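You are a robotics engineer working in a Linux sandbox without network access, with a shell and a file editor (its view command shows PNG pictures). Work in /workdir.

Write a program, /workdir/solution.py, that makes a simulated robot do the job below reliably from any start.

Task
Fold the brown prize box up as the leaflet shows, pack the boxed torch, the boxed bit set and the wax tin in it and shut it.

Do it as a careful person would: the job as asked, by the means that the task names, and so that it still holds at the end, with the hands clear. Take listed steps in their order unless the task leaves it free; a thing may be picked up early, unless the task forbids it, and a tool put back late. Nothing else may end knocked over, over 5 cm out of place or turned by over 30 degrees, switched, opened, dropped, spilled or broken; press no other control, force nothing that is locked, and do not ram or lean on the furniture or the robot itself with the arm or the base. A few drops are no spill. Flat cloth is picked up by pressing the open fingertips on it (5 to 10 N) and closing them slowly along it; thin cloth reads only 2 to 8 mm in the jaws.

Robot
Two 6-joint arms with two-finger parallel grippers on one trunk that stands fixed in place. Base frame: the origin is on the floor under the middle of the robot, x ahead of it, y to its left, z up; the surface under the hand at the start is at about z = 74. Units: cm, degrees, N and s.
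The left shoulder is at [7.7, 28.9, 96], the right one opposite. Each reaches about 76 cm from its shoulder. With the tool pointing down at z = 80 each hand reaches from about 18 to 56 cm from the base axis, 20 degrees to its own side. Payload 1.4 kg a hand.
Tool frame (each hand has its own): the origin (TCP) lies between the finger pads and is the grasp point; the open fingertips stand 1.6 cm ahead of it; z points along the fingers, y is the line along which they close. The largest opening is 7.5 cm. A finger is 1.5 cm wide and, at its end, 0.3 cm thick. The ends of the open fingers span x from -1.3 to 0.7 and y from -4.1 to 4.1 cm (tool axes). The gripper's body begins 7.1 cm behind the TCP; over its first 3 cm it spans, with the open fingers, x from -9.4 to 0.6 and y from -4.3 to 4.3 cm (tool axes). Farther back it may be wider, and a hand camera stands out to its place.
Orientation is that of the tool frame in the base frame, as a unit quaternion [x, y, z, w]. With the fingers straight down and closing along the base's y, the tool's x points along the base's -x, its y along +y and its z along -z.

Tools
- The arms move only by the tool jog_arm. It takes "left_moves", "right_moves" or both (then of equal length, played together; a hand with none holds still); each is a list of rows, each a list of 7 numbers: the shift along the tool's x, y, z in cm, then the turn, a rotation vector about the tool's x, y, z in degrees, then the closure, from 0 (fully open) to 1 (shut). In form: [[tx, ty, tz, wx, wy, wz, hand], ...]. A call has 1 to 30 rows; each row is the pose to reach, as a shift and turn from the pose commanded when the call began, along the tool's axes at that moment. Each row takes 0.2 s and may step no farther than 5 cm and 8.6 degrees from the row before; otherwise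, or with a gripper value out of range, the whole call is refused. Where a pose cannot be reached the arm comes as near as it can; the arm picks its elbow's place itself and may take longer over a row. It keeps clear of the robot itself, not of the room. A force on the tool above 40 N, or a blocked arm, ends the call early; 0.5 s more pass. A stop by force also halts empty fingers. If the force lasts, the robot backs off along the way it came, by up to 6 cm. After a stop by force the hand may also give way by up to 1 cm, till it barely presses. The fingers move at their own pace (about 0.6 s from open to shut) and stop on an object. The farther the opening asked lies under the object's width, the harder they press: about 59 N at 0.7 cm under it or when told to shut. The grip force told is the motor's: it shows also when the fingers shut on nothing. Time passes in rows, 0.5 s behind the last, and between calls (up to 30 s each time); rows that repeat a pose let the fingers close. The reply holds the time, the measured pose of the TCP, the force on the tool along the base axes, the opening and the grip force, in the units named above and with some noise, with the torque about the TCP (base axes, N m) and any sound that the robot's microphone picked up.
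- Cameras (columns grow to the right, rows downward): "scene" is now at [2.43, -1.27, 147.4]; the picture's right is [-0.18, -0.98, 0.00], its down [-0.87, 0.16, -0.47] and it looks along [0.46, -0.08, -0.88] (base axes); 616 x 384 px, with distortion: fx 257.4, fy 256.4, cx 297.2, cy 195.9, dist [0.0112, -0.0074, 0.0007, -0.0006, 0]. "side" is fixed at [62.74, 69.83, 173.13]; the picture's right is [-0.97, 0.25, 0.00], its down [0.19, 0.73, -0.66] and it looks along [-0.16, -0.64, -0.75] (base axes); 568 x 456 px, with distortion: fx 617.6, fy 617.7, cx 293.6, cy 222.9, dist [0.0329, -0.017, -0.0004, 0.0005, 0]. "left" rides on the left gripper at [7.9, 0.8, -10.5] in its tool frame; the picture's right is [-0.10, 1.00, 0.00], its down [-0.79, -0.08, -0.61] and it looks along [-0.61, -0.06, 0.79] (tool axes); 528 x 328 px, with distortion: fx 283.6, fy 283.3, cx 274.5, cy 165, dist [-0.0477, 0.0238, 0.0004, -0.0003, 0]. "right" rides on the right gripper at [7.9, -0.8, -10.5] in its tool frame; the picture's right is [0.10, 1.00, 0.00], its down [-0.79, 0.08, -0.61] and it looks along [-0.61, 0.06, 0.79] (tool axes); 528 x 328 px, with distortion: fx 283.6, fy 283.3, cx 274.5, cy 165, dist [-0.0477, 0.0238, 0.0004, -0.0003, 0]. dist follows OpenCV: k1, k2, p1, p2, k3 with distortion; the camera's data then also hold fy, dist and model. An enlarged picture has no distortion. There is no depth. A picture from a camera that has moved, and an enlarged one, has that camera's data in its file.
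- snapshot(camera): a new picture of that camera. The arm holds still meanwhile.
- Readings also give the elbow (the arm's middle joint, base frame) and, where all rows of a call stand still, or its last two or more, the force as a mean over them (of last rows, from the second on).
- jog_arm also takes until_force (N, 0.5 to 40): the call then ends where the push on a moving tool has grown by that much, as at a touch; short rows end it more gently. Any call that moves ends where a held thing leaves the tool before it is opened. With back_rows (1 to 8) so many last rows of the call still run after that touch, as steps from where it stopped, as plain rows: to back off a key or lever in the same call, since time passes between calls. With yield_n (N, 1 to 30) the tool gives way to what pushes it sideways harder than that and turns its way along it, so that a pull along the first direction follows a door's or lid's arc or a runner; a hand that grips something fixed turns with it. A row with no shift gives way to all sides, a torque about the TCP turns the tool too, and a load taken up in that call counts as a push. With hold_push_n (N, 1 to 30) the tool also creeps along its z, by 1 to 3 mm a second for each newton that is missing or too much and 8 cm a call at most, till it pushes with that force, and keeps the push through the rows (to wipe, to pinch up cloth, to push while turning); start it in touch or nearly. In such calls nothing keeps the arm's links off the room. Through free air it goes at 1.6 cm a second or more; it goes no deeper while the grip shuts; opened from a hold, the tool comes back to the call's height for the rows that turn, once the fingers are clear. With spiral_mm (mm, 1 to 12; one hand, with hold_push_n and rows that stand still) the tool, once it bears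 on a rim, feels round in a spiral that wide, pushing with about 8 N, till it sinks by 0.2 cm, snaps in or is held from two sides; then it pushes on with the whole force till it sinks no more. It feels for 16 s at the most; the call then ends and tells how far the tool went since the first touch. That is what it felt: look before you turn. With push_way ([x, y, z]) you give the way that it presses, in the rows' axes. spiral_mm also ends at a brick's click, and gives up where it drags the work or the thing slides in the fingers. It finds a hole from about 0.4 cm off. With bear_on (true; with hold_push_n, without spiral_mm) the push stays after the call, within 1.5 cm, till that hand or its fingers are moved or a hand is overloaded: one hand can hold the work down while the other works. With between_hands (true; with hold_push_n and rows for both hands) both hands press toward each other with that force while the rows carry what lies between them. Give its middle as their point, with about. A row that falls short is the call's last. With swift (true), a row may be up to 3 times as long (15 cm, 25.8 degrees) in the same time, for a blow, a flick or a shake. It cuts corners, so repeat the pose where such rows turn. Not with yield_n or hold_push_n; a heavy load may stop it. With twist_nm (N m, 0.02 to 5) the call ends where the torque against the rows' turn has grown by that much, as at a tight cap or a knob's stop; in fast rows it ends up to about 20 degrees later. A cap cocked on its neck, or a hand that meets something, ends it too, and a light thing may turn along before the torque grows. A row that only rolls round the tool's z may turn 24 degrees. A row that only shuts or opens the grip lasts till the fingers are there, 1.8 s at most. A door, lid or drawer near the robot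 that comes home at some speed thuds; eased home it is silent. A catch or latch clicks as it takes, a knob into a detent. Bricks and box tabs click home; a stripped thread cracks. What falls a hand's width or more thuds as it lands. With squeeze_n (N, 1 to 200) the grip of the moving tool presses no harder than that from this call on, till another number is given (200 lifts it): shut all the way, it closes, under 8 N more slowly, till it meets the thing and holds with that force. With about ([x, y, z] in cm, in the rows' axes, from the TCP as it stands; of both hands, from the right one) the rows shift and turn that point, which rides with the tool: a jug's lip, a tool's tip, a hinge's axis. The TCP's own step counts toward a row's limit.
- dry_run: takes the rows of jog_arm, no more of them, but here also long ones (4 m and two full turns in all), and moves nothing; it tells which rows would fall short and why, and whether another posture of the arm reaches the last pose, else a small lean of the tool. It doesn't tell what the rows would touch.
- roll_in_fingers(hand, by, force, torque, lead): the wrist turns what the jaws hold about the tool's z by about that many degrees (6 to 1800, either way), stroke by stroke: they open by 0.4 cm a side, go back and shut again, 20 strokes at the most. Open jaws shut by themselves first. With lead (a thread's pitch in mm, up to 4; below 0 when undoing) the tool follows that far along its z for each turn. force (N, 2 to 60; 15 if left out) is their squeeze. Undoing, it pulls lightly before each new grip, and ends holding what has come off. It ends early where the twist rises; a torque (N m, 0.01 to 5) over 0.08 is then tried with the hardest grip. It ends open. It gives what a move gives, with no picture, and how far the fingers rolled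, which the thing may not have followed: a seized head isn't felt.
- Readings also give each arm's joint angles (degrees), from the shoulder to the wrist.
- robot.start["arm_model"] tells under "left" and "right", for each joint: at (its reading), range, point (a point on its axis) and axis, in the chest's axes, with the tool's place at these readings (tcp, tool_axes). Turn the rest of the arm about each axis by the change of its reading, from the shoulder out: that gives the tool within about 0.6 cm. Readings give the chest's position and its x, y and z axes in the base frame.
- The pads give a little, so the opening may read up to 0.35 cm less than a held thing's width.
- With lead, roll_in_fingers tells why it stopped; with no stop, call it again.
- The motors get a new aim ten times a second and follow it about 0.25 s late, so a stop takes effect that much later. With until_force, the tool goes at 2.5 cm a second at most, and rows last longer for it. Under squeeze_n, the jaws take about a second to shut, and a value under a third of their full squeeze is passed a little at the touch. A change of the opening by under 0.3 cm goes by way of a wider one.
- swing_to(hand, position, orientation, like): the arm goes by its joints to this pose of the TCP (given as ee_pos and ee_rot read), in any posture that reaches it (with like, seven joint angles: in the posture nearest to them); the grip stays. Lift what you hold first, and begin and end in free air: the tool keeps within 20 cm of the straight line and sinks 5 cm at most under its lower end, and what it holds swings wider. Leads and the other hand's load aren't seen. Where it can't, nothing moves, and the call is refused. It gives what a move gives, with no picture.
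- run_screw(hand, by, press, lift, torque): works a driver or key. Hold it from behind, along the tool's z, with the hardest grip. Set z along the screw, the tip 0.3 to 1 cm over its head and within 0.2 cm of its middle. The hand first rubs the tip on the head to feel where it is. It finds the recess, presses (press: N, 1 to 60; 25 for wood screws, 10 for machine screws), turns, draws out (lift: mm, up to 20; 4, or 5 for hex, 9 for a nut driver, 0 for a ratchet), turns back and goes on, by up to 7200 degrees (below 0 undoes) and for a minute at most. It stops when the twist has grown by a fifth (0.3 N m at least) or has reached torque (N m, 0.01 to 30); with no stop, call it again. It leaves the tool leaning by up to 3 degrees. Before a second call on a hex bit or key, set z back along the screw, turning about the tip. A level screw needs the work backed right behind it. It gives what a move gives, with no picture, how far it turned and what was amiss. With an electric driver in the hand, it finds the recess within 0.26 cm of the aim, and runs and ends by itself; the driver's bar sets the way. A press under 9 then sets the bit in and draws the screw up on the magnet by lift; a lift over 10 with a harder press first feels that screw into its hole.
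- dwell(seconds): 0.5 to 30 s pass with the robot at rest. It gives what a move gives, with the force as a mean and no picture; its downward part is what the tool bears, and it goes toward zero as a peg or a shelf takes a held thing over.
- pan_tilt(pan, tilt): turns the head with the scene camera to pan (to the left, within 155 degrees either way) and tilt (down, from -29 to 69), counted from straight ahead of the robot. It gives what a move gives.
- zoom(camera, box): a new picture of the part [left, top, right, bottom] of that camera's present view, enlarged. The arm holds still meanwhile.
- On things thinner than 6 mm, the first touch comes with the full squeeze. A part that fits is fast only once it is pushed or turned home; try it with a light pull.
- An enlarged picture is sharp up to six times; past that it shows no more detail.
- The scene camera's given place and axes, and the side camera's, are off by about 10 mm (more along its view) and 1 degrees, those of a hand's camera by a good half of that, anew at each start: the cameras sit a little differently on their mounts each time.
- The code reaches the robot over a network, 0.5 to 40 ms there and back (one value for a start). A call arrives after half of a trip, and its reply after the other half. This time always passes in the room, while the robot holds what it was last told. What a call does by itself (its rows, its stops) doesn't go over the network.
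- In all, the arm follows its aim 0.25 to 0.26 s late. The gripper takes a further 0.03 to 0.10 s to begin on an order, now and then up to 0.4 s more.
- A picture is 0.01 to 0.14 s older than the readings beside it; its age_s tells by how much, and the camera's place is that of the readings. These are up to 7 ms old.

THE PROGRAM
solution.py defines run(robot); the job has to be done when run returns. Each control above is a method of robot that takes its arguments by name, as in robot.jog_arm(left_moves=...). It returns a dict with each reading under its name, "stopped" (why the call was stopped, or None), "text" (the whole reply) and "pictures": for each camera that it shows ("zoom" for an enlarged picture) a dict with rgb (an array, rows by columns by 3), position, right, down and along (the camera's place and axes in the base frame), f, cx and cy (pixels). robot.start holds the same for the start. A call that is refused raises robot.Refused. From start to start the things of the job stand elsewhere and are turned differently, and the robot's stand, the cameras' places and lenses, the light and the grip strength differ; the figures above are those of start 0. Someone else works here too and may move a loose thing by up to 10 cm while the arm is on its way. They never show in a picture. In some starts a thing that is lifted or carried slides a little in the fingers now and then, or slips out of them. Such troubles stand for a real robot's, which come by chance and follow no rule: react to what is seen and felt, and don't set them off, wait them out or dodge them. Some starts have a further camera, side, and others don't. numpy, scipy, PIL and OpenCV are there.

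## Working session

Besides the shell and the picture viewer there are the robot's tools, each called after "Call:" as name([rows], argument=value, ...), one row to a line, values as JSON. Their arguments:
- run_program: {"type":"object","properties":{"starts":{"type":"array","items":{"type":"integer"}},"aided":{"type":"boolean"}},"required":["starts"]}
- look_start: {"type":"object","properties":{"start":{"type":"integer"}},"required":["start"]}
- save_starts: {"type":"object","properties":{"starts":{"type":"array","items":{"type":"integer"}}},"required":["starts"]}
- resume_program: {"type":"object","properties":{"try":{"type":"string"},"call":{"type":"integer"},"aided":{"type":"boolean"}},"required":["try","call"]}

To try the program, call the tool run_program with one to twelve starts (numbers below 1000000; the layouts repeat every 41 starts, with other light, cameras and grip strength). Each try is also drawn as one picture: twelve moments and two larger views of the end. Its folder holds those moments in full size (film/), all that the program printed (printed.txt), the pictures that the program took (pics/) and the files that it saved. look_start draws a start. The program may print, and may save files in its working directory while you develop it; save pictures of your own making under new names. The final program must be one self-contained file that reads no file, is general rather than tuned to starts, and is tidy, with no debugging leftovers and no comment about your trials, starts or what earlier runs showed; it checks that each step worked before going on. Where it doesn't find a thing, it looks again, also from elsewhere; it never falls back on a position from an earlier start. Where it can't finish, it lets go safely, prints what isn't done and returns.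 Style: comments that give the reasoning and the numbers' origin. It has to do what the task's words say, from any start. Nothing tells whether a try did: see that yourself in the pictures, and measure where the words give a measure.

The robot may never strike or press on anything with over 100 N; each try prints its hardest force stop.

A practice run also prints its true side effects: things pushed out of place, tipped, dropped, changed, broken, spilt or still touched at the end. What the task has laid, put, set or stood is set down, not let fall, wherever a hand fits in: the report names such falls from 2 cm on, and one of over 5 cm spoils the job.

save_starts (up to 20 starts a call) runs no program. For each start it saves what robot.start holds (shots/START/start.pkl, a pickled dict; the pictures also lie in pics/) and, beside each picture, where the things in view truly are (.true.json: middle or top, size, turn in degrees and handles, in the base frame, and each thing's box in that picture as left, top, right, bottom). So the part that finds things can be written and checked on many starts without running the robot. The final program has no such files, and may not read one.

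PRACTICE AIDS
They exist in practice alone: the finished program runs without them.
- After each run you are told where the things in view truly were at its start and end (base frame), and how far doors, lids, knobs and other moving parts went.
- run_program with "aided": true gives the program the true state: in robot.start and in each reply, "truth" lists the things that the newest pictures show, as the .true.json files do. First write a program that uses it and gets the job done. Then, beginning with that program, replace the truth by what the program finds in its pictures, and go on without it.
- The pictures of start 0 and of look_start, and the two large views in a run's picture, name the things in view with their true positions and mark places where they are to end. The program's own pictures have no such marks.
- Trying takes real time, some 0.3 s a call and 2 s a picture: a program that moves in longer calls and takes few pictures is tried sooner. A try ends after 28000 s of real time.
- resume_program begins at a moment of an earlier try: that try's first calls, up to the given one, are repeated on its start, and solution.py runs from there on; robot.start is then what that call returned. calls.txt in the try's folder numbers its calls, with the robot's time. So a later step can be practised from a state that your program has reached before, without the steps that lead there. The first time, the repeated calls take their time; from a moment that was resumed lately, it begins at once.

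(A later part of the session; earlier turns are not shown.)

```bash
cd /workdir; ls; ls src dev runs; cat build.sh; wc -l src/*; cat src/10_geom.py src/20_arm.py
```

```text
build.sh
dev
last.sh
mont.py
pics
runs
shots
solution.py
src
start0
tmp
dev:
e1.py
e2.py
e3.py
harness.py
kin.py
mock0.py
mot0.py
off.py
vis.py
x.py

runs:
002_start0
003_start0
004_start0
005_start16
005_start2
005_start5
006_start2
007_start2
008_start16
009_start16
009_start2
009_start7
010_start16
011_start16
012_start16
013_start16
014_start16
015_start16
016_start16
017_start16
018_start16
019_start16
020_start16
021_start16
022_start16
023_start16
024_start16
025_start16
026_start16
027_start16

src:
10_geom.py
20_arm.py
25_card.py
30_vision.py
40_rig.py
50_survey.py
60_plan.py
70_fold.py
#!/bin/bash
# usage: build.sh [dev script]   (no argument: final program)
cd /workdir
if [ -z "$1" ]; then cat src/*.py > solution.py; else cat src/*.py dev/harness.py $1 > solution.py; fi
  130 src/10_geom.py
  150 src/20_arm.py
   75 src/25_card.py
  160 src/30_vision.py
  152 src/40_rig.py
   87 src/50_survey.py
  151 src/60_plan.py
   67 src/70_fold.py
  972 total
from itertools import product

import cv2
import numpy as np
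from scipy.optimize import least_squares
from scipy.spatial.distance import cdist
from scipy.spatial.transform import Rotation

TABLE = 74.0                    # height of the table top, from the robot's description
HANDS = ("left", "right")


def other(hand):
    return HANDS[hand == "left"]


class Trouble(Exception):
    """A step did not work; the text says which."""


# ------------------------------------------------------------------ geometry

def V(*numbers):
    return np.array(numbers, float)


def unit(v):
    return v / (np.linalg.norm(v, axis=-1, keepdims=True) + 1e-12)


def sin(degrees):
    return np.sin(np.radians(degrees))


def cos(degrees):
    return np.cos(np.radians(degrees))


def atan2(y, x):
    return np.degrees(np.arctan2(y, x))


def wrap(degrees, period=360):
    return (degrees + period / 2) % period - period / 2


def RX(a):
    c, s = cos(a), sin(a)
    return np.array([[1, 0, 0], [0, c, -s], [0, s, c]])


def RY(a):
    c, s = cos(a), sin(a)
    return np.array([[c, 0, s], [0, 1, 0], [-s, 0, c]])


def RZ(a):
    c, s = cos(a), sin(a)
    return np.array([[c, -s, 0], [s, c, 0], [0, 0, 1]])


def to_rotvec(R):
    return np.degrees(Rotation.from_matrix(R).as_rotvec())


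def from_rotvec(w):
    return cv2.Rodrigues(np.radians(w))[0]


class Pose:
    """A rigid placement; `a @ b` chains poses and `a @ points` carries points over."""

    def __init__(self, p=(0, 0, 0), R=np.eye(3)):
        self.p, self.R = np.array(p, float), R

    def __matmul__(self, other):
        if isinstance(other, Pose):
            return Pose(self.p + self.R @ other.p, self.R @ other.R)
        return self.p + np.asarray(other, float) @ self.R.T

    def inv(self):
        return Pose(-self.R.T @ self.p, self.R.T)

    def shifted(self, by):
        return Pose(self.p + by, self.R)

    def nudged(self, x):
        """Shifted by x[:3] and turned about its own origin by the rotation vector x[3:]."""
        return Pose(self.p + x[:3], from_rotvec(x[3:6]) @ self.R)

    def toward(self, other, share):
        return self.nudged(share * np.r_[other.p - self.p, to_rotvec(other.R @ self.R.T)])

    def gap(self, other):
        """Distance and angle to another pose."""
        return np.linalg.norm(other.p - self.p), np.linalg.norm(to_rotvec(other.R @ self.R.T))

    @property
    def yaw(self):
        return atan2(self.R[1, 0], self.R[0, 0])


def on_table(x, y, yaw):
    return Pose((x, y, TABLE), RZ(yaw))


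def tool(facing, lean=0, toward=0):
    """Axes of a hand that points down, with its camera side facing the bearing `facing`
    and its body leant over by `lean` toward the bearing `toward`."""
    return RZ(toward) @ RY(lean) @ RZ(facing - toward) @ np.diag([1.0, -1, -1])


def jacobian(function, x, step=1e-3):
    value = function(x)
    return value, np.array([(function(x + step * e) - value) / step for e in np.eye(len(x))]).T


def robust_fit(residuals, x, rounds=2):
    """Minimise Cauchy-weighted residuals plus |x|^2. Both are counted in standard
    deviations, so x = 0 is the prior guess. Returns x and its covariance."""
    for _ in range(rounds):
        r, J = jacobian(residuals, x)
        step = np.zeros(len(x))
        for _ in range(6):
            weighted = J.T / (1 + (r + J @ step) ** 2)
            information = weighted @ J + np.eye(len(x))
            step = -np.linalg.solve(information, weighted @ r + x)
        x = x + step
    return x, np.linalg.inv(information)


# ------------------------------------------------------------------ the arms
# Link lengths and joint ranges are those of robot.start["arm_model"]. Joints are counted
# here as: base turn, shoulder, elbow, wrist pitch, wrist yaw, roll.

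UPPER_ARM, FOREARM, WRIST_LINK = 26.4, V(24.5, 0, 6.0), 7.4
WRIST_TO_TCP = V(4.4, 0, 16.63)
FOREARM_BEND = atan2(FOREARM[2], FOREARM[0])
TOOL_AXES = np.array([[0, 0, 1.0], [0, 1, 0], [-1, 0, 0]])
# The elbow is kept 8 degrees short of straight, where the arm has no defined posture.
JOINT_RANGE = np.array([[-140, 140], [-88, 118], [FOREARM_BEND + 8, 175], [-88, 88], [-88, 88], [-118, 118]])
# All planning is for the point between the fingertips: 1.6 cm ahead, less what they give.
TIP = Pose((0, 0, 1.45))
FULL_OPENING = 7.5
# Friction leaves each joint this far behind its command, and gear play leaves each link
# this far behind its reading (degrees, measured in free air).
LAG = V(0.2, 0.8, 0.5, 0.5, 0.55, 0.45)
PLAY = V(0.16, 0.05, 0.02, 0.03, 0.05, 0.04)
# Torque per degree that a joint is held off its command (N m, from pressing on the table).
STIFFNESS = np.radians([80, 80, 80, 10, 10, 10])
# Spread of what the calibration finds: joint zeros, shift and tilt of the arm's foot,
# shift and turn of the camera on the hand, and errors of the two long links.
ARM_SPREAD = np.r_[1, 1, 1, 4, 3, 3, 2, 1, 0.5, 0.5, 1.5, [0.5] * 3, [0.4] * 3, 0.15, 0.15]


def joint_margin(q):
    return min((q - JOINT_RANGE[:, 0]).min(), (JOINT_RANGE[:, 1] - q).min())


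class Arm:
    """One arm's kinematics, both as the robot reckons them and as they truly are."""

    def __init__(self, name, reply):
        self.name = name
        self.side = 1 if name == "left" else -1
        self.foot = V(6, 30 * self.side, 96)
        self.parked = V(self.side * 25, -20, 112, 70, 0, 0)       # out of the head camera's way
        self.errors = np.zeros(len(ARM_SPREAD))
        self.heading = np.zeros(6)          # the way each joint last moved, -1 to 1
        self.read(reply)
        self.resync()
        self.asked_opening = self.opening
        self.mount = self.read_pose.inv() @ camera_pose(reply["pictures"][name])

    def read(self, reply):
        turn = Rotation.from_quat(reply[self.name + "_ee_rot"]).as_matrix()
        self.read_pose = Pose(reply[self.name + "_ee_pos"], turn)
        self.q = self.nominal_joints(self.read_pose)
        self.opening = reply[self.name + "_opening"]
        self.force = V(*reply[self.name + "_force"])

    def resync(self):
        """After a stop the robot takes the measured pose as the commanded one."""
        self.commanded, self.aim = self.read_pose, self.q.copy()
        self.trim, self.push = np.zeros(6), np.zeros(6)

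    def links(self, q, stretch=(0, 0)):
        """Shoulder, elbow, wrist joint and wrist centre, the wrist's yaw axis, and the TCP."""
        R = RZ(q[0])
        shoulder = self.foot + 2 * R[:, 0]
        R = R @ RY(q[1])
        elbow = shoulder + (UPPER_ARM + stretch[0]) * R[:, 2]
        R = R @ RY(q[2] - 90)
        wrist = elbow + R @ FOREARM + stretch[1] * R[:, 0]
        R = R @ RY(q[3])
        centre, axis = wrist + WRIST_LINK * R[:, 0], R[:, 2]
        R = R @ RZ(q[4]) @ RX(q[5]) @ TOOL_AXES
        return np.array([shoulder, elbow, wrist, centre]), axis, Pose(centre + R @ WRIST_TO_TCP, R)

    def nominal_pose(self, q):
        return self.links(q)[2]

    def nominal_joints(self, tcp):
        w = tcp @ -WRIST_TO_TCP - self.foot
        turn = atan2(w[1], w[0])
        M = RZ(-turn) @ tcp.R @ TOOL_AXES.T
        pitch = atan2(-M[2, 0], M[0, 0])
        out = np.hypot(w[0], w[1]) - 2 - WRIST_LINK * cos(pitch)
        up = w[2] + WRIST_LINK * sin(pitch)
        fore = np.linalg.norm(FOREARM)
        bend = np.degrees(np.arccos(np.clip(
            (out ** 2 + up ** 2 - UPPER_ARM ** 2 - fore ** 2) / (2 * UPPER_ARM * fore), -1, 1)))
        shoulder = atan2(out, up) - atan2(fore * sin(bend), UPPER_ARM + fore * cos(bend))
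        elbow = bend + FOREARM_BEND
        return V(turn, shoulder, elbow, pitch - shoulder - elbow + 90,
                 atan2(M[1, 0], np.hypot(M[1, 1], M[1, 2])), atan2(-M[1, 2], M[1, 1]))

    def stand(self, errors):
        """From the frame in which the robot reckons this arm to the true one."""
        tilt = from_rotvec(V(errors[9], errors[10], 0))
        return Pose(self.foot + errors[6:9] - tilt @ self.foot, tilt)

    @staticmethod
    def sag(q):
        """How far the hand's weight bends the joints beyond their readings (fitted to pictures)."""
        pitch = q[1] + q[2] + q[3] - 90
        on_pitch = cos(pitch) * (0.95 + 0.53 * cos(q[4])) + 0.08 * sin(pitch)      # N m
        on_yaw = -0.53 * sin(pitch) * sin(q[4])
        return V(0, 0, -0.008 * (q[2] - 85), 0.28 * on_pitch + 0.17 * np.tanh(10 * on_pitch),
                 0.12 * np.tanh(10 * on_yaw), 0)

    def true_tcp(self, q, errors):
        return self.stand(errors) @ self.links(q + errors[:6] + self.sag(q), errors[17:])[2]

    def true_camera(self, q, errors):
        return self.true_tcp(q, errors) @ self.mount.nudged(errors[11:17])

    def tip_at(self, q):
        return self.true_tcp(q, self.errors) @ TIP

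    def joints_for(self, tip):
        """Joint angles that put the fingertips truly at this pose."""
        tcp = self.stand(self.errors).inv() @ tip @ TIP.inv()
        q = self.nominal_joints(tcp)
        q = self.nominal_joints(tcp.shifted(self.links(q)[2].p - self.links(q, self.errors[17:])[2].p))
        return q - self.errors[:6] - self.sag(q - self.errors[:6])

    @property
    def link_angles(self):
        return self.q - PLAY * self.heading

    @property
    def tip(self):
        return self.tip_at(self.link_angles)

    @property
    def target(self):
        return self.tip_at(self.aim)

    def levers(self, q):
        """Joint torques (N m) per unit of force (N) and of torque (N cm) at the fingertips."""
        joints, yaw_axis, tcp = self.links(q + self.errors[:6])
        across = RZ(q[0])[:, 1]
        axes = np.array([V(0, 0, 1), across, across, across, yaw_axis, tcp.R[:, 2]])
        origins = np.vstack([self.foot, joints, joints[3]])
        return np.c_[np.cross(axes, tcp @ TIP.p - origins), axes] / 100

    @property
    def felt(self):
        """The force that the fingertips exert, from how far the joints are held off their command.
        The soft wrist tells its sideways part to about half a newton."""
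        held_off = self.nominal_joints(self.commanded) - self.q
        return np.linalg.lstsq(self.levers(self.q)[:, :3] / (STIFFNESS * LAG)[:, None], held_off / LAG, rcond=None)[0]

    def lead(self, q, push):
        """Take q as the next aim and return the pose to command for it, with friction allowed
        for and so that the fingertips exert `push` (force and torque) there."""
        self.heading = np.clip(self.heading + (q - self.aim) / 0.1, -1, 1)
        self.aim, self.push = q, push
        return self.nominal_pose(q + (LAG + PLAY) * self.heading + self.trim + self.levers(q) @ push / STIFFNESS)
```

```bash
cd /workdir; cat src/25_card.py src/30_vision.py
```

```text
# ------------------------------------------------------------------ the box
# Box frame: origin on the table under the middle of the box's floor, y toward the front
# wall, x toward the side that lies farther from the robot. Sizes were measured on
# rectified pictures of the flat blank.

CARD = 0.3


class Panel:
    """A stiff piece of the blank. Its frame lies in the middle of its crease, with x toward
    the panel that it hangs on, y along the crease and z out of the box's inner face."""

    def __init__(self, parent, corners):
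        """`corners` go round the flat panel, from one end of its crease to the other."""
        corners = np.c_[corners, np.full(len(corners), CARD / 2)]
        along = corners[-1] - corners[0]
        self.parent = parent
        self.flat = Pose(corners[0] + along / 2, RZ(atan2(along[1], along[0]) + 90))
        if (self.flat.inv() @ corners)[:, 0].mean() > 0:
            self.flat, corners = self.flat @ Pose(R=RZ(180)), corners[::-1]
        self.corners = self.flat.inv() @ corners
        self.low, self.high = self.corners.min(0), self.corners.max(0)
        self.length = -self.low[0]


def whole(*half):
    return list(half) + [(-x, y) for x, y in half[::-1]]


PANELS = {
    "floor": Panel(None, whole((8.66, -7.66), (8.66, 7.67))),
    "front wall": Panel("floor", whole((8.8, 7.67), (8.8, 11.76))),
    "wall top": Panel("front wall", whole((8.46, 11.76), (8.4, 12.45))),
    "inner wall": Panel("wall top", whole((8.4, 12.45), (8.06, 16.21), (6.62, 16.21), (6.3, 16.51),
                                          (3.3, 16.51), (3.0, 16.21))),
    "back wall": Panel("floor", whole((8.66, -7.66), (8.66, -11.76))),
    "lid": Panel("back wall", whole((8.26, -11.76), (8.26, -26.12))),
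    "lid flap": Panel("lid", whole((7.68, -26.12), (6.5, -29.28)))}
SIDES = {"near": -1, "far": 1}
for _side, _sign in SIDES.items():
    for _name, _parent, _corners in [
            ("side", "floor", [(8.66, 7.33), (12.7, 7.33), (12.7, -7.33), (8.66, -7.33)]),
            ("front ear", _side + " side", [(9.02, 7.33), (9.02, 12.52), (11.52, 12.52), (12.51, 10.52), (12.51, 7.33)]),
            ("back ear", _side + " side", [(9.02, -7.33), (9.02, -12.18), (11.5, -12.18), (12.51, -10.22),
                                           (12.51, -7.33)]),
            ("wing", "lid", [(8.25, -12.38), (9.33, -12.82), (10.13, -13.62), (10.83, -14.73), (11.46, -16.05),
                             (11.46, -24.1), (8.25, -25.33)])]:
        PANELS[_side + " " + _name] = Panel(_parent, np.array(_corners) * (_sign, 1))


class Card:
    """Where the box lies and how far each crease is folded (0 is flat)."""

    def __init__(self, pose, angles=None):
        self.pose, self.angles = pose, {**dict.fromkeys(PANELS, 0.0), **(angles or {})}
        self.crease, self.frame = {}, {}        # a panel's frame before and after its own fold
        carried = {None: pose}
        for name, panel in PANELS.items():
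            self.crease[name] = carried[panel.parent] @ panel.flat
            self.frame[name] = self.crease[name] @ Pose(R=RY(self.angles[name]))
            carried[name] = self.frame[name] @ panel.flat.inv()

    def bent(self, angles):
        return Card(self.pose, {**self.angles, **angles})

    def distance(self, points, names=PANELS):
        """From each point to the nearest of these panels."""
        nearest = np.full(len(points), 99.0)
        for name in names:
            local = (points - self.frame[name].p) @ self.frame[name].R
            outside = local - np.clip(local, PANELS[name].low, PANELS[name].high)
            nearest = np.minimum(nearest, np.sqrt((outside ** 2).sum(1)) - CARD / 2)
        return nearest

# ------------------------------------------------------------------ the blank
# Box frame: origin on the table under the middle of the box's floor, y toward the front
# wall, x toward the side that lies farther from the robot. Sizes were measured on
# rectified pictures of the flat blank.

CARD = 0.3
HALF_OUTLINE = [
    (3.0, 16.21), (3.3, 16.51), (6.3, 16.51), (6.62, 16.21), (8.06, 16.21), (8.46, 11.76), (8.8, 11.76),
    (8.8, 7.67), (9.02, 7.33), (9.02, 12.52), (11.52, 12.52), (12.51, 10.52), (12.51, 7.33), (12.7, 7.33),
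    (12.7, -7.33), (12.51, -7.33), (12.51, -10.22), (11.5, -12.18), (9.02, -12.18), (9.02, -7.33),
    (8.66, -7.66), (8.66, -11.76), (8.26, -11.76), (8.26, -12.38), (9.33, -12.82), (10.13, -13.62),
    (10.83, -14.73), (11.46, -16.05), (11.46, -24.1), (8.26, -25.33), (8.26, -26.12), (7.68, -26.12),
    (6.5, -29.28)]
OUTLINE = np.array(HALF_OUTLINE + [(-x, y) for x, y in HALF_OUTLINE[::-1]])
SLOTS = [np.array([(a, 6.68), (b, 6.68), (b, 7.13), (a, 7.13)]) for a, b in ((2.95, 6.68), (-6.68, -2.95))]


def edge_points(polygons, height):
    """Points every half centimetre along clockwise outlines, with their outward normals."""
    points, normals = [], []
    for polygon in polygons:
        for a, b in zip(polygon, np.roll(polygon, -1, 0)):
            length, along = np.linalg.norm(b - a), unit(b - a)
            if length > 1:
                for s in np.linspace(0.3, length - 0.3, max(2, int(2 * length))):
                    points.append([*(a + s * along), height])
                    normals.append([-along[1], along[0], 0])
    return np.array(points), np.array(normals)


def blank_edges():
    """The flat blank's edges, less the slits beside the ears, which are too narrow to show."""
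    points, normals = edge_points([OUTLINE] + SLOTS, CARD)
    slit = (abs(abs(points[:, 0]) - 8.85) < 0.25) & (abs(normals[:, 0]) > 0.99)
    return points[~slit], normals[~slit]


BLANK_POINTS, BLANK_NORMALS = blank_edges()


# ------------------------------------------------------------------ pictures

def camera_pose(picture):
    u, _, vt = np.linalg.svd(np.c_[picture["right"], picture["down"], picture["along"]])
    return Pose(picture["position"], u @ vt)


def sample(image, uv):
    uv = np.clip(uv, -5000, 5000).astype(np.float32)
    flat = uv.reshape(len(uv), -1, 2)
    values = cv2.remap(image, flat[..., 0], flat[..., 1], cv2.INTER_LINEAR, borderMode=cv2.BORDER_REPLICATE)
    return values.reshape(uv.shape[:-1] + image.shape[2:])


class View:
    """A picture with its lens and the best known pose of its camera."""

    def __init__(self, picture, pose):
        self.rgb, self.pose = picture["rgb"], pose
        self.focal = V(picture["f"], picture.get("fy", picture["f"]))
        self.centre = V(picture["cx"], picture["cy"]) - 0.5      # given from the first pixel's corner
        self.dist = V(*picture.get("dist", [0] * 5))
        self.smooth = cv2.GaussianBlur(self.rgb.astype(np.float32), (0, 0), 0.7)
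        # The table and walls are grey, which tells the camera's colour cast. Red less blue
        # is then near zero on table, shadows and the black hands alike, and high on card.
        pixels = cv2.blur(self.smooth, (5, 5))[::3, ::3].reshape(-1, 3)
        pixels = pixels[(pixels.min(1) > 45) & (pixels.max(1) < 250)]
        ratio = pixels[:, 0] / pixels[:, 2]
        ratio = ratio[(ratio > 0.55) & (ratio < 1.8)]
        self.cast = np.percentile(ratio, 25) if len(ratio) > 50 else 1.2
        self.brown = self.smooth[..., 0] - np.float32(self.cast) * self.smooth[..., 2]
        dark = (cv2.blur(self.rgb, (5, 5)).max(2) < 32).astype(np.uint8)
        self.hidden = cv2.dilate(cv2.morphologyEx(dark, cv2.MORPH_OPEN, np.ones((7, 7))), np.ones((11, 11)))

    def project(self, points, pose=None):
        d = (pose or self.pose).inv() @ points
        x, y = np.moveaxis(d[..., :2] / np.maximum(d[..., 2:], 1e-3), -1, 0)
        k1, k2, p1, p2, k3 = self.dist
        r = np.minimum(x * x + y * y, 2.5)          # the lens formula folds back far outside the picture
        gain = 1 + r * (k1 + r * (k2 + r * k3))
        bent = np.stack([x * gain + 2 * p1 * x * y + p2 * (r + 2 * x * x),
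                         y * gain + 2 * p2 * x * y + p1 * (r + 2 * y * y)], -1)
        return self.centre + self.focal * bent

    def ground(self, uv, height):
        """Where the rays through these pixels meet the level `height`."""
        flat = ((np.array(uv, float) - self.centre) / self.focal).reshape(-1, 1, 2)
        flat = cv2.undistortPoints(flat, np.eye(3), self.dist)[:, 0]
        rays = np.c_[flat, np.ones(len(flat))] @ self.pose.R.T
        return self.pose.p + rays * (height - self.pose.p[2]) / rays[:, 2:]

    def holds(self, uv, border=4):
        return ((uv > border) & (uv < V(*self.rgb.shape[1::-1]) - 1 - border)).all(-1)

    def card_edges(self, points, normals, reach, pose=None):
        """Search up to `reach` pixels across each expected edge for the place where card ends.
        Returns the pixels, the search directions and which of them were found."""
        uv = self.project(points, pose)
        along = self.project(points + 0.05 * np.cross(normals, V(0, 0, 1)), pose) - uv
        across = unit(np.c_[along[:, 1], -along[:, 0]])
        across *= np.sign(((self.project(points + 0.05 * normals, pose) - uv) * across).sum(1))[:, None]
        steps = np.arange(-reach - 3, reach + 3.01, 0.5)
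        profile = sample(self.brown, uv[:, None] + steps[:, None] * across[:, None])
        drop = profile[:, 4:-8] - profile[:, 8:-4]
        inside, outside = profile[:, 1:-11], profile[:, 11:-1]
        score = np.where((inside > 10) & (outside < 0.45 * inside), drop / (np.abs(inside) + 10), 0)
        i, last = np.arange(len(uv)), score.shape[1] - 2
        j = np.clip(score.argmax(1), 1, last)
        found = score[i, j] > 0.15
        for _ in range(3):          # climb to the steepest point of the edge
            j = np.clip(j - 1 + np.argmax([drop[i, j - 1], drop[i, j], drop[i, j + 1]], 0), 1, last)
        a, b, c = drop[i, j - 1], drop[i, j], drop[i, j + 1]
        offset = steps[6 + j] + 0.5 * np.clip(0.5 * (a - c) / np.minimum(a - 2 * b + c, -1e-6), -1, 1)
        uv = uv + (offset[:, None] - 0.1) * across          # blur widens bright things by 0.1 pixel
        return uv, across, found & self.holds(uv) & (sample(self.hidden, uv) == 0)

    def locate(self, blank, spread, reaches):
        """Find the camera's pose from the flat blank. Returns the pose and the matched edges
        as (points, pixels, directions)."""
        points, normals = blank @ BLANK_POINTS, BLANK_NORMALS @ blank.R.T
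        scale, x = np.repeat(spread, 3), np.zeros(6)
        for reach in reaches:
            uv, across, ok = self.card_edges(points, normals, reach, self.pose.nudged(x * scale))
            edges = points[ok], uv[ok], across[ok]
            noise = max(0.5, reach / 6)
            x, _ = robust_fit(lambda y: self.misfit(edges, self.pose.nudged(y * scale)) / noise, x)
        pose = self.pose.nudged(x * scale)
        close = abs(self.misfit(edges, pose)) < 1.0
        return pose, tuple(part[close] for part in edges)

    def misfit(self, edges, pose):
        points, uv, across = edges
        return ((self.project(points, pose) - uv) * across).sum(1)


MAP_CELL = 0.5
MAP_X, MAP_Y = np.arange(-5, 95, MAP_CELL), np.arange(-90, 70, MAP_CELL)


def search_blank(view):
    """The flat blank's rough pose and how well it matches (1 at best): its outline, with a
    margin of bare table, is slid and turned over a map of the table's brown places."""
    grid = np.stack([*np.meshgrid(MAP_X, MAP_Y), np.full((len(MAP_Y), len(MAP_X)), TABLE + CARD)], -1)
    uv = view.project(grid)
    red, brown = sample(view.smooth[..., 0], uv), sample(view.brown, uv)
    evidence = (np.where((brown > 0.25 * red) & (red > 30), 1, -1) * view.holds(uv, 0)).astype(np.float32)
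    middle, half = V(0, -6.4, 0), 58
    best = -1, None
    for yaw in range(-180, 180, 4):
        shape = np.zeros((2 * half + 1, 2 * half + 1), np.float32)
        corners = (OUTLINE - middle[:2]) @ RZ(yaw)[:2, :2].T / MAP_CELL + half
        cv2.fillPoly(shape, [np.round(corners * 8).astype(np.int32)], 1, shift=3)
        margin = cv2.dilate(shape, cv2.getStructuringElement(cv2.MORPH_ELLIPSE, (9, 9))) - shape
        match = cv2.filter2D(evidence, -1, 0.6 * shape / shape.sum() - 0.4 * margin / margin.sum())
        _, score, _, (column, row) = cv2.minMaxLoc(match)
        if score > best[0]:
            best = score, on_table(MAP_X[column], MAP_Y[row], yaw) @ Pose(-middle)
    return best
```

```bash
cd /workdir; cat src/40_rig.py src/50_survey.py
```

```text
# ------------------------------------------------------------------ moving

# Balls (x, y, z, radius) about the fingertips that cover a hand, measured on pictures:
# first both fingers, then camera, stalk, motor, plug and the plate that carries the fingers.
FINGER = [(0, -0.4, 0.4), (0, -1.5, 0.55), (-1.3, -1.5, 0.55), (0, -3, 0.6), (-1.4, -3, 0.6), (-2.8, -3, 0.6),
          (-0.3, -5, 0.9), (-2.5, -5, 0.8), (-4.8, -5, 0.7), (-0.6, -7.3, 1.3), (-4, -7.3, 1.2), (-8.3, -7.4, 1.2)]
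FINGER_BALLS = 2 * len(FINGER)
HAND_BALLS = np.array(
    [(x, side * (radius - 0.25), z, radius) for side in (-1, 1) for x, z, radius in FINGER]
    + [(7.9, 0, -12.4, 2.1), (4.5, 0, -13, 1.0), (1.5, 0, -13.5, 1.0), (-4.4, 0, -12.5, 3.2), (-4.4, 0, -16, 3.2),
       (-8.3, 0, -12.3, 2.2)] + [(x, y, -9.5, 1.7) for x in (-0.6, -4.4, -8.2) for y in (-3.1, 0, 3.1)])
ARM_GAP = 3.0       # the robot, reckoning without the calibration, refuses to bring its arms nearer
HOLD_FORCE = 16     # a crease resists with about 3 N; this pins the box safely against that


def arm_balls(arm, q, opening):
    """Balls that cover hand, wrist and forearm."""
    joints, axis, tcp = arm.links(q + arm.errors[:6])
    hand = HAND_BALLS[:, :3].copy()
    hand[:FINGER_BALLS, 1] += np.sign(hand[:FINGER_BALLS, 1]) * opening / 2
    centres = [(tcp @ TIP) @ hand, [joints[3], joints[3] + 4.5 * axis, joints[3] + 7 * axis],
               np.linspace(joints[2], joints[1], 7)]
    return np.c_[arm.stand(arm.errors) @ np.vstack(centres), np.r_[HAND_BALLS[:, 3], [3.4] * 3, [3.8] * 7]]


def stop(pose, opening=None, force=(0, 0, 0), at=None):
    """A place on a path: fingertip pose, opening, and the force to exert at the point `at`."""
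    arm = np.zeros(3) if at is None else at - pose.p
    return pose, opening, np.r_[force, np.cross(arm, force)]


class Rig:
    """The robot, moved and seen in true coordinates."""

    def __init__(self, robot):
        self.robot = robot
        self.arms = {hand: Arm(hand, robot.start) for hand in HANDS}
        self.lenses = {name: View(picture, camera_pose(picture)) for name, picture in robot.start["pictures"].items()}
        self.head_fix = Pose()          # from the head camera's given pose to its true one
        self.heard = []

    def take(self, reply):
        for arm in self.arms.values():
            arm.read(reply)
        self.heard += [line for line in reply["text"].split("\n") if "sound" in line or "heard" in line]

    def play(self, paths, **options):
        """Run joint paths {hand: [(joints, opening, push), ...]} together, a row each. Returns why
        the robot stopped or fell short, or None."""
        count = max(len(path) for path in paths.values())
        paths = {hand: path + path[-1:] * (count - len(path)) for hand, path in paths.items()}
        if min(joint_margin(q) for path in paths.values() for q, *_ in path) < 1.0:
            raise Trouble("a pose is out of reach")
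        for first in range(0, count, 30):
            moves = {}
            for hand, path in paths.items():
                arm = self.arms[hand]
                start, rows = arm.commanded.inv(), []
                for q, opening, push in path[first:first + 30]:
                    arm.commanded, arm.asked_opening = arm.lead(q, push), opening
                    step = start @ arm.commanded
                    rows.append([*step.p, *to_rotvec(step.R), np.clip(1 - opening / FULL_OPENING, 0, 1)])
                moves[hand + "_moves"] = np.array(rows).tolist()
            reply = self.robot.jog_arm(**moves, **options)
            self.take(reply)
            why = reply["stopped"] or ("out of reach" if "out of reach" in reply["text"] else None)
            if why:
                for hand in paths:
                    self.arms[hand].resync()
                return why
        return None

    def line(self, hand, stops, speed=10):
        """A joint path along straight lines through fingertip poses, at `speed` cm/s.
        Bare poses will do as stops."""
        arm = self.arms[hand]
        here, opening, push, path = arm.target, arm.asked_opening, arm.push, []
        for place in stops:
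            there, wanted, load = stop(place) if isinstance(place, Pose) else place
            wanted = opening if wanted is None else wanted
            distance, angle = here.gap(there)
            distance = max(distance, abs(wanted - opening) / 2)
            rows = int(max(distance / min(0.2 * speed, 3), angle / min(6, 1.5 * speed), abs(load - push)[:3].max() / 3)) + 1
            for share in np.arange(1, rows + 1) / rows:
                path.append((arm.joints_for(here.toward(there, share)), opening + share * (wanted - opening),
                             push + share * (load - push)))
            here, opening, push = there, wanted, load
        return path

    def through(self, hand, postures, opening):
        """A path through these joint angles on which all joints turn evenly."""
        arm, path = self.arms[hand], []
        for start, end in zip([arm.aim] + postures, postures):
            poses = [arm.nominal_pose(q) for q in np.linspace(start, end, 5)]
            distance, angle = np.max([a.gap(b) for a, b in zip(poses, poses[1:])], 0) * 4
            rows = int(max(distance / 3, angle / 6)) + 1
            path += [(q, opening, np.zeros(6)) for q in np.linspace(start, end, rows + 1)[1:]]
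        return path

    def arc(self, hand, there, opening=None):
        arm = self.arms[hand]
        return self.through(hand, [arm.joints_for(there)], arm.asked_opening if opening is None else opening)

    def move(self, hand, *stops, speed=10, **options):
        return self.play({hand: self.line(hand, stops, speed)}, **options)

    def run(self, hand, path, **options):
        why = self.play({hand: path}, **options)
        if why:
            raise Trouble("the %s hand was stopped (%s)" % (hand, why))

    def go(self, hand, *stops, speed=10, **options):
        self.run(hand, self.line(hand, stops, speed), **options)

    def wait(self, seconds):
        self.take(self.robot.dwell(seconds=seconds))

    def settle(self, *hands, tolerance=0.1):
        """Trim the command until the hands, in free air, are where they should be."""
        for _ in range(3):
            off = [self.arms[hand] for hand in hands
                   if self.arms[hand].tip.gap(self.arms[hand].target)[0] > tolerance]
            if not off:
                return
            for arm in off:
                miss = arm.aim - arm.link_angles
                overshot = (miss * arm.heading < 0) & (abs(miss) > 0.12)
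                arm.heading = np.where(overshot, np.sign(miss), arm.heading)
                arm.trim = np.clip(arm.trim + np.where(overshot, 0, miss), -1, 1)
            self.play({arm.name: [(arm.aim, arm.asked_opening, arm.push)] for arm in off})

    def hand_view(self, hand):
        arm = self.arms[hand]
        picture = self.robot.snapshot(camera=hand)["pictures"][hand]
        return View(picture, arm.true_camera(arm.link_angles, arm.errors))

    def head_view(self, middle=None, width=None):
        """The head camera's whole picture, or `width` cm around a point, enlarged."""
        if middle is None:
            picture = self.robot.snapshot(camera="scene")["pictures"]["scene"]
            self.lenses["scene"] = View(picture, camera_pose(picture))
        else:
            lens = self.lenses["scene"]
            pose = self.head_fix @ lens.pose
            size = V(*lens.rgb.shape[1::-1])
            half = size / size[0] * width / 2 * lens.focal[0] / (pose.inv() @ middle)[2]
            centre = np.clip(lens.project(middle, pose), half, size - half)
            box = [*(centre - half), *(centre + half)]
            picture = self.robot.zoom(camera="scene", box=[float(v) for v in box])["pictures"]["zoom"]
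        return View(picture, self.head_fix @ camera_pose(picture))


# ------------------------------------------------------------------ survey and calibration

class Survey(Rig):
    """Finds the blank and uses it as a target to calibrate the head camera and both arms."""

    def park(self, *hands):
        """Lift the hands and swing them out of the head camera's view of the work."""
        for hand in hands:
            arm = self.arms[hand]
            self.play({hand: self.arc(hand, arm.tip_at(V(arm.side * 10, -5, 105, 70, 0, 0)))})

    def find_blank(self):
        self.park(*HANDS)
        pan, _ = self.robot.start["head pan, tilt"]
        for turn in (0, -30, 30, -60, 60):
            self.robot.pan_tilt(pan=pan + turn, tilt=58)
            score, self.box = search_blank(self.head_view())
            if score > 0.6:
                break
        else:
            raise Trouble("the flat box was not found")
        view = self.head_view(self.box @ V(0, -6, 0), 64)
        pose, _ = view.locate(self.box, (2, 2), (24, 12, 6, 3, 3))
        self.head_fix = pose @ view.pose.inv()

    def calibration_poses(self, arm, count):
        """Hand poses over the blank that show it well and differ as much as possible."""
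        lens, chance, options = self.lenses[arm.name], np.random.default_rng(0), []
        points = self.box @ BLANK_POINTS
        for _ in range(4000):
            a = chance.uniform(-1, 1, 6)
            place = self.box @ (V(0, -3, 13) + a[:3] * V(12, 20, 5))
            bearing = atan2(*(arm.foot - place)[1::-1])
            pose = Pose(place, RZ(bearing) @ RX(40 * a[3]) @ tool(110 * a[4], 20 + 35 * a[5]))
            q = arm.joints_for(pose)
            if joint_margin(q) < 8:
                continue
            uv = lens.project(points, arm.true_camera(q, arm.errors))
            seen = lens.holds(uv, 25) & (uv[:, 1] < 0.62 * lens.rgb.shape[0])        # the fingers fill the rest
            if min((abs(BLANK_NORMALS[seen, :2]) > 0.7).sum(0)) < 30:
                continue
            if self.clear_of_room(arm, q, 4):
                options.append(q)
        if len(options) < count:
            raise Trouble("the blank is out of the %s hand's reach" % arm.name)
        options = np.array(options)
        scaled = options / options.std(0)
        chosen = [np.linalg.norm(scaled - scaled.mean(0), axis=1).argmin()]
        while len(chosen) < count:
            chosen.append(np.linalg.norm(scaled[:, None] - scaled[chosen], axis=2).min(1).argmax())
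        tour = [chosen.pop(0)]
        while chosen:
            tour.append(min(chosen, key=lambda k: abs(options[k] - options[tour[-1]]).max()))
            chosen.remove(tour[-1])
        return options[tour]

    def clear_of_room(self, arm, q, height):
        balls = arm_balls(arm, q, FULL_OPENING)
        centres, radii = balls[:, :3], balls[:, 3]
        local = self.box.inv() @ centres
        low = centres[:, 2] - radii < 93
        return ((local[:, 2] - radii).min() > height and (local[:, 0] + radii - 0.3 * local[:, 2]).max() < 12
                and (centres[:, 0] - radii)[low].min(initial=99) > 18)

    def calibrate(self, hand):
        arm, shots = self.arms[hand], []
        for q in self.calibration_poses(arm, 12):
            path = self.arc(hand, arm.tip_at(q), FULL_OPENING)
            self.play({hand: path + path[-1:] * 2})
            view = self.hand_view(hand)
            _, edges = view.locate(self.box, (1.5, 4), (40, 30, 20, 12, 6, 3, 3))
            if len(edges[0]) > 50:
                shots.append((view, edges, arm.link_angles))
                self.fit_arm(arm, shots)
        self.park(hand)
        self.shots = shots

    @staticmethod
    def fit_arm(arm, shots):
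        def residuals(x):
            return np.concatenate([view.misfit(edges, arm.true_camera(q, x * ARM_SPREAD))
                                   for view, edges, q in shots]) / 6
        x, _ = robust_fit(residuals, arm.errors / ARM_SPREAD, 3)
        arm.errors = x * ARM_SPREAD
        print(arm.name, len(shots[-1][1][0]), (6 * residuals(x)).std().round(2), end="; ")
```

```bash
cd /workdir; cat src/60_plan.py src/70_fold.py
```

```text
# ------------------------------------------------------------------ choosing how to reach

def finger_edges(opening):
    """Points on the outer edges of both fingers, about the fingertips."""
    back = np.arange(0, 7.7, 0.1)
    thick = opening / 2 + np.interp(back, (0, 3, 7.7), (0.15, 0.75, 2.4))
    return np.vstack([np.c_[x, side * thick, -back] for x in (0.55 + 0 * back, -0.55 - back) for side in (-1, 1)])


def lifted(pose):
    """A pose raised so that the lower corner of the fingertips comes where their middle was."""
    return pose.shifted(V(0, 0, 0.55 * abs(pose.R[2, 0])))


def up(place, height):
    return stop(place[0].shifted(V(0, 0, height)), place[1])


def apart(a, b):
    """The least distance between two sets of balls."""
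    return (cdist(a[:, :3], b[:, :3]) - a[:, 3:] - b[:, 3]).min()


class Stroke:
    """One way for a hand to do something: its stops, the box's state at each, and a rating."""

    def __init__(self, hand, stops, cards, cost=0.0, detail=None):
        self.hand, self.stops, self.cards, self.cost, self.detail = hand, stops, cards, cost, detail
        self.score, self.balls = -np.inf, None


class Planner(Survey):
    def room_gap(self, balls):
        """The least distance of these balls to the robot's mounting plate and to the leaflet."""
        centres, radii = balls[:, :3], balls[:, 3]
        plate = np.hypot(np.maximum(centres[:, 0] - 11.5, 0), np.maximum(centres[:, 2] - 97, 0))
        local = self.backdrop.inv() @ centres
        return (np.minimum(plate, 0.25 * local[:, 2] - local[:, 0]) - radii).min()

    def rate(self, stroke, touching):
        """Score a stroke: 1 less its cost if it has room everywhere, under 0 if it cannot be done.
        Only the fingers may come near the panels named in `touching`."""
        arm = self.arms[stroke.hand]
        keys = np.unique(np.r_[0, 1, np.linspace(0, len(stroke.stops) - 1, 7).round()].astype(int))
        joints, score, swept = [], 1.0, []
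        for k in keys:
            joints.append(arm.joints_for(stroke.stops[k][0]))
            loaded = joints[-1] + arm.levers(joints[-1]) @ stroke.stops[k][2] / STIFFNESS
            score = min(score, (min(joint_margin(joints[-1]), joint_margin(loaded)) - 2) / 6)
            if score < 0:
                return stroke
        for k, q in zip(keys, joints):
            balls, card = arm_balls(arm, q, stroke.stops[k][1]), stroke.cards[k]
            gaps = card.distance(balls[:, :3], [name for name in PANELS if name not in touching]) - balls[:, 3]
            body = balls[FINGER_BALLS:]
            body_gaps = np.minimum(card.distance(body[:, :3]), body[:, 2] - TABLE - 2) - body[:, 3]
            score = min(score, gaps.min() / 0.6, body_gaps.min() / 1.2, self.room_gap(balls) / 1.5)
            if score < 0:
                return stroke
            swept.append(balls)
        stroke.score, stroke.balls = score - stroke.cost, np.vstack(swept)
        return stroke

    def ranked(self, strokes, touching, what):
        good = [stroke for stroke in strokes if self.rate(stroke, touching).balls is not None]
        if not good:
            raise Trouble("no hand can reach " + what)
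        return sorted(good, key=lambda stroke: -stroke.score)

    def attitudes(self, hand, place):
        """Hand axes worth trying at a place, each with a small cost for leaning."""
        arm = self.arms[hand]
        bearing = atan2(*(arm.foot - place)[1::-1])
        leans = [(0, 0)] + [(lean, toward) for lean in (18, 36) for toward in (-80, -40, 0, 40, 80)] + [(50, 0)]
        for (lean, toward), facing in product(leans, range(-100, 101, 25)):
            R = RZ(bearing) @ tool(facing, lean, toward)
            if joint_margin(arm.joints_for(Pose(place, R))) > 4:
                yield R, lean / 300

    def holds(self, hand, cards):
        """Ways to pin the box's floor to the table with shut fingers while it takes these states."""
        strokes = []
        for x, y in product((-4.5, 0, 4.5), (-4, 3)):
            spot = self.card.pose @ V(x, y, CARD - 0.15)
            for R, cost in self.attitudes(hand, spot + V(0, 0, 6)):
                down = stop(lifted(Pose(spot, R)), 0, V(0, 0, -HOLD_FORCE))
                strokes.append(Stroke(hand, [up(down, 6)] + [down] * len(cards), [self.card] + cards, cost))
        return self.ranked(strokes, ["floor"], "the box's floor")

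    def pair(self, strokes):
        """The best of these ranked strokes together with a hold for the other hand."""
        cards = strokes[0].cards
        holds, best = {}, (0, None, None)
        for stroke in strokes:
            if stroke.score < best[0]:
                break
            hand = other(stroke.hand)
            if hand not in holds:
                try:
                    holds[hand] = self.holds(hand, [cards[len(cards) // 2], cards[-1]])
                except Trouble:
                    holds[hand] = []
            for hold in holds[hand]:
                if hold.score < best[0]:
                    break
                score = min(stroke.score, hold.score, (apart(stroke.balls, hold.balls) - ARM_GAP) / 3)
                if score > best[0]:
                    best = score, stroke, hold
        if best[1] is None:
            raise Trouble("the hands have no room to work together")
        return best[1:]

    def travel(self, hand, place):
        """Bring a hand through free air to a stop, round whatever is in the way."""
        arm, mate = self.arms[hand], self.arms[other(hand)]
        opening = max(place[1], arm.asked_opening)
        mate_balls = arm_balls(mate, mate.q, mate.opening)

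        def room(q):
            balls = arm_balls(arm, q, opening)
            gaps = np.minimum(self.card.distance(balls[:, :3]), balls[:, 2] - TABLE - 4) - balls[:, 3]
            return min(gaps.min(), self.room_gap(balls), apart(balls, mate_balls) - ARM_GAP + 1, joint_margin(q))

        start, end = arm.aim, arm.joints_for(place[0])
        needed = min(2.0, room(start) - 0.1, room(end) - 0.1)
        chance, vias = np.random.default_rng(0), []
        for attempt in range(300):
            path = self.through(hand, vias + [end], place[1])
            if all(room(q) > needed for q, *_ in path):
                return self.run(hand, path)
            shares = sorted(chance.uniform(0, 1, 1 + attempt % 2))
            pull = chance.uniform(0.1, min(1, 0.3 + attempt / 20), 6)
            vias = [(1 - pull) * (start + share * (end - start)) + pull * arm.parked for share in shares]
        raise Trouble("there is no free way for the %s hand" % hand)

    def rest(self, *hands):
        for hand in hands:
            arm = self.arms[hand]
            if abs(arm.aim - arm.parked).max() > 3:
                self.travel(hand, stop(arm.tip_at(arm.parked), arm.asked_opening))

    def pin(self, hold):
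        above, down = hold.stops[:2]
        self.travel(hold.hand, above)
        self.go(hold.hand, up(down, 0.8), up(down, 0), up(down, 0), down, speed=6)

    def unpin(self, hold):
        above, down = hold.stops[:2]
        self.go(hold.hand, up(down, 0), above, speed=6)


# ------------------------------------------------------------------ folding

PINCH_FORCE = 24


class Pinch:
    """A hand astride a crease: one finger stands on the card `inside` cm from it, the other is
    beyond the flap's edge. Rocking the hand about the first finger carries the flap up."""

    def __init__(self, crease, along, facing, tilt, inside):
        self.frame = crease @ Pose((inside, along, CARD / 2))
        self.axes = tool(facing, tilt, 90)

    def at(self, rock, width, force=0.0, asked=None, share=0.0):
        """`share` is the part of the force that the outer finger bears."""
        pose = lifted(self.frame @ Pose(R=RY(rock)) @ Pose((-width / 2, 0, 0), self.axes))
        return stop(pose, width if asked is None else asked, V(0, 0, -force), self.frame @ V(-share * width, 0, 0))


class Folder(Planner):
    def plan_pinch(self, name, places, rock):
        panel, angle = PANELS[name], self.card.angles[name]
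        crease, strokes = self.card.crease[name], []
        inside = min(7.05 - panel.length * max(cos(angle), 0), 3.8)
        for hand, along, facing, tilt in product(HANDS, places, (-90, 90), (0, -12, 12, -24, 24)):
            pinch = Pinch(crease, along, facing, tilt, inside)
            stops = [up(pinch.at(-3, 7.5), 5.5), pinch.at(-3, 7.5, PINCH_FORCE), pinch.at(rock, 6, PINCH_FORCE),
                     pinch.at(rock, 2, PINCH_FORCE)]
            strokes.append(Stroke(hand, stops, [self.card] * 4, abs(tilt) / 60 + abs(along - places[0]) / 100, pinch))
        return self.ranked(strokes, [name, panel.parent], "the " + name)[0], inside

    def pinch_stroke(self, name, places, most):
        length, angle = PANELS[name].length, self.card.angles[name]
        rock = np.interp(angle, (0, 8, 18), (12, 20, 26))
        stroke, inside = self.plan_pinch(name, places, rock)
        hand, at, arm = stroke.hand, stroke.detail.at, self.arms[stroke.hand]
        width = inside + length * cos(angle) + CARD / 2 * sin(angle)
        least = (inside * sin(most) + CARD / 2 * (1 + cos(most))) / sin(most - rock)
        self.travel(hand, stroke.stops[0])
        self.go(hand, up(at(-3.3, 7.5), 0.7))
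        self.go(hand, at(-3.3, 7.5), at(-3.3, 7.5, 3, share=0.5), at(-3.3, width, 3, share=0.5),
                at(-3.3, width, PINCH_FORCE, share=0.4), speed=2)
        arm.asked_opening = least
        self.go(hand, *[at(-3.3, width - 0.3, PINCH_FORCE, least, 0.4)] * 2, squeeze_n=14 if angle < 8 else 12)
        self.note('sq', hand, name)
        self.go(hand, at(-1, arm.opening, PINCH_FORCE, least), speed=1)
        for now in np.linspace(0, rock, 4)[1:]:
            self.go(hand, at(now, max(arm.opening - 0.3, least), PINCH_FORCE, least), speed=1.5)
            self.note(round(now), hand, name)
        if arm.opening < 4.5:
            self.go(hand, at(rock, least, PINCH_FORCE, least), speed=2, squeeze_n=18)
            self.wait(6)
        else:
            self.wait(1)
        self.note('held', hand, name)
        arm.asked_opening = arm.opening
        self.go(hand, at(rock / 2, 7.5, 8), at(0, 7.5), up(at(0, 7.5), 5.5), speed=5, squeeze_n=200)

    def raise_flap(self, name, places, most, enough):
        for _ in range(8):
            self.pinch_stroke(name, places, most)
            self.observe(name)
            if self.card.angles[name] > enough:
                return
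        raise Trouble("the %s does not stay up" % name)
```

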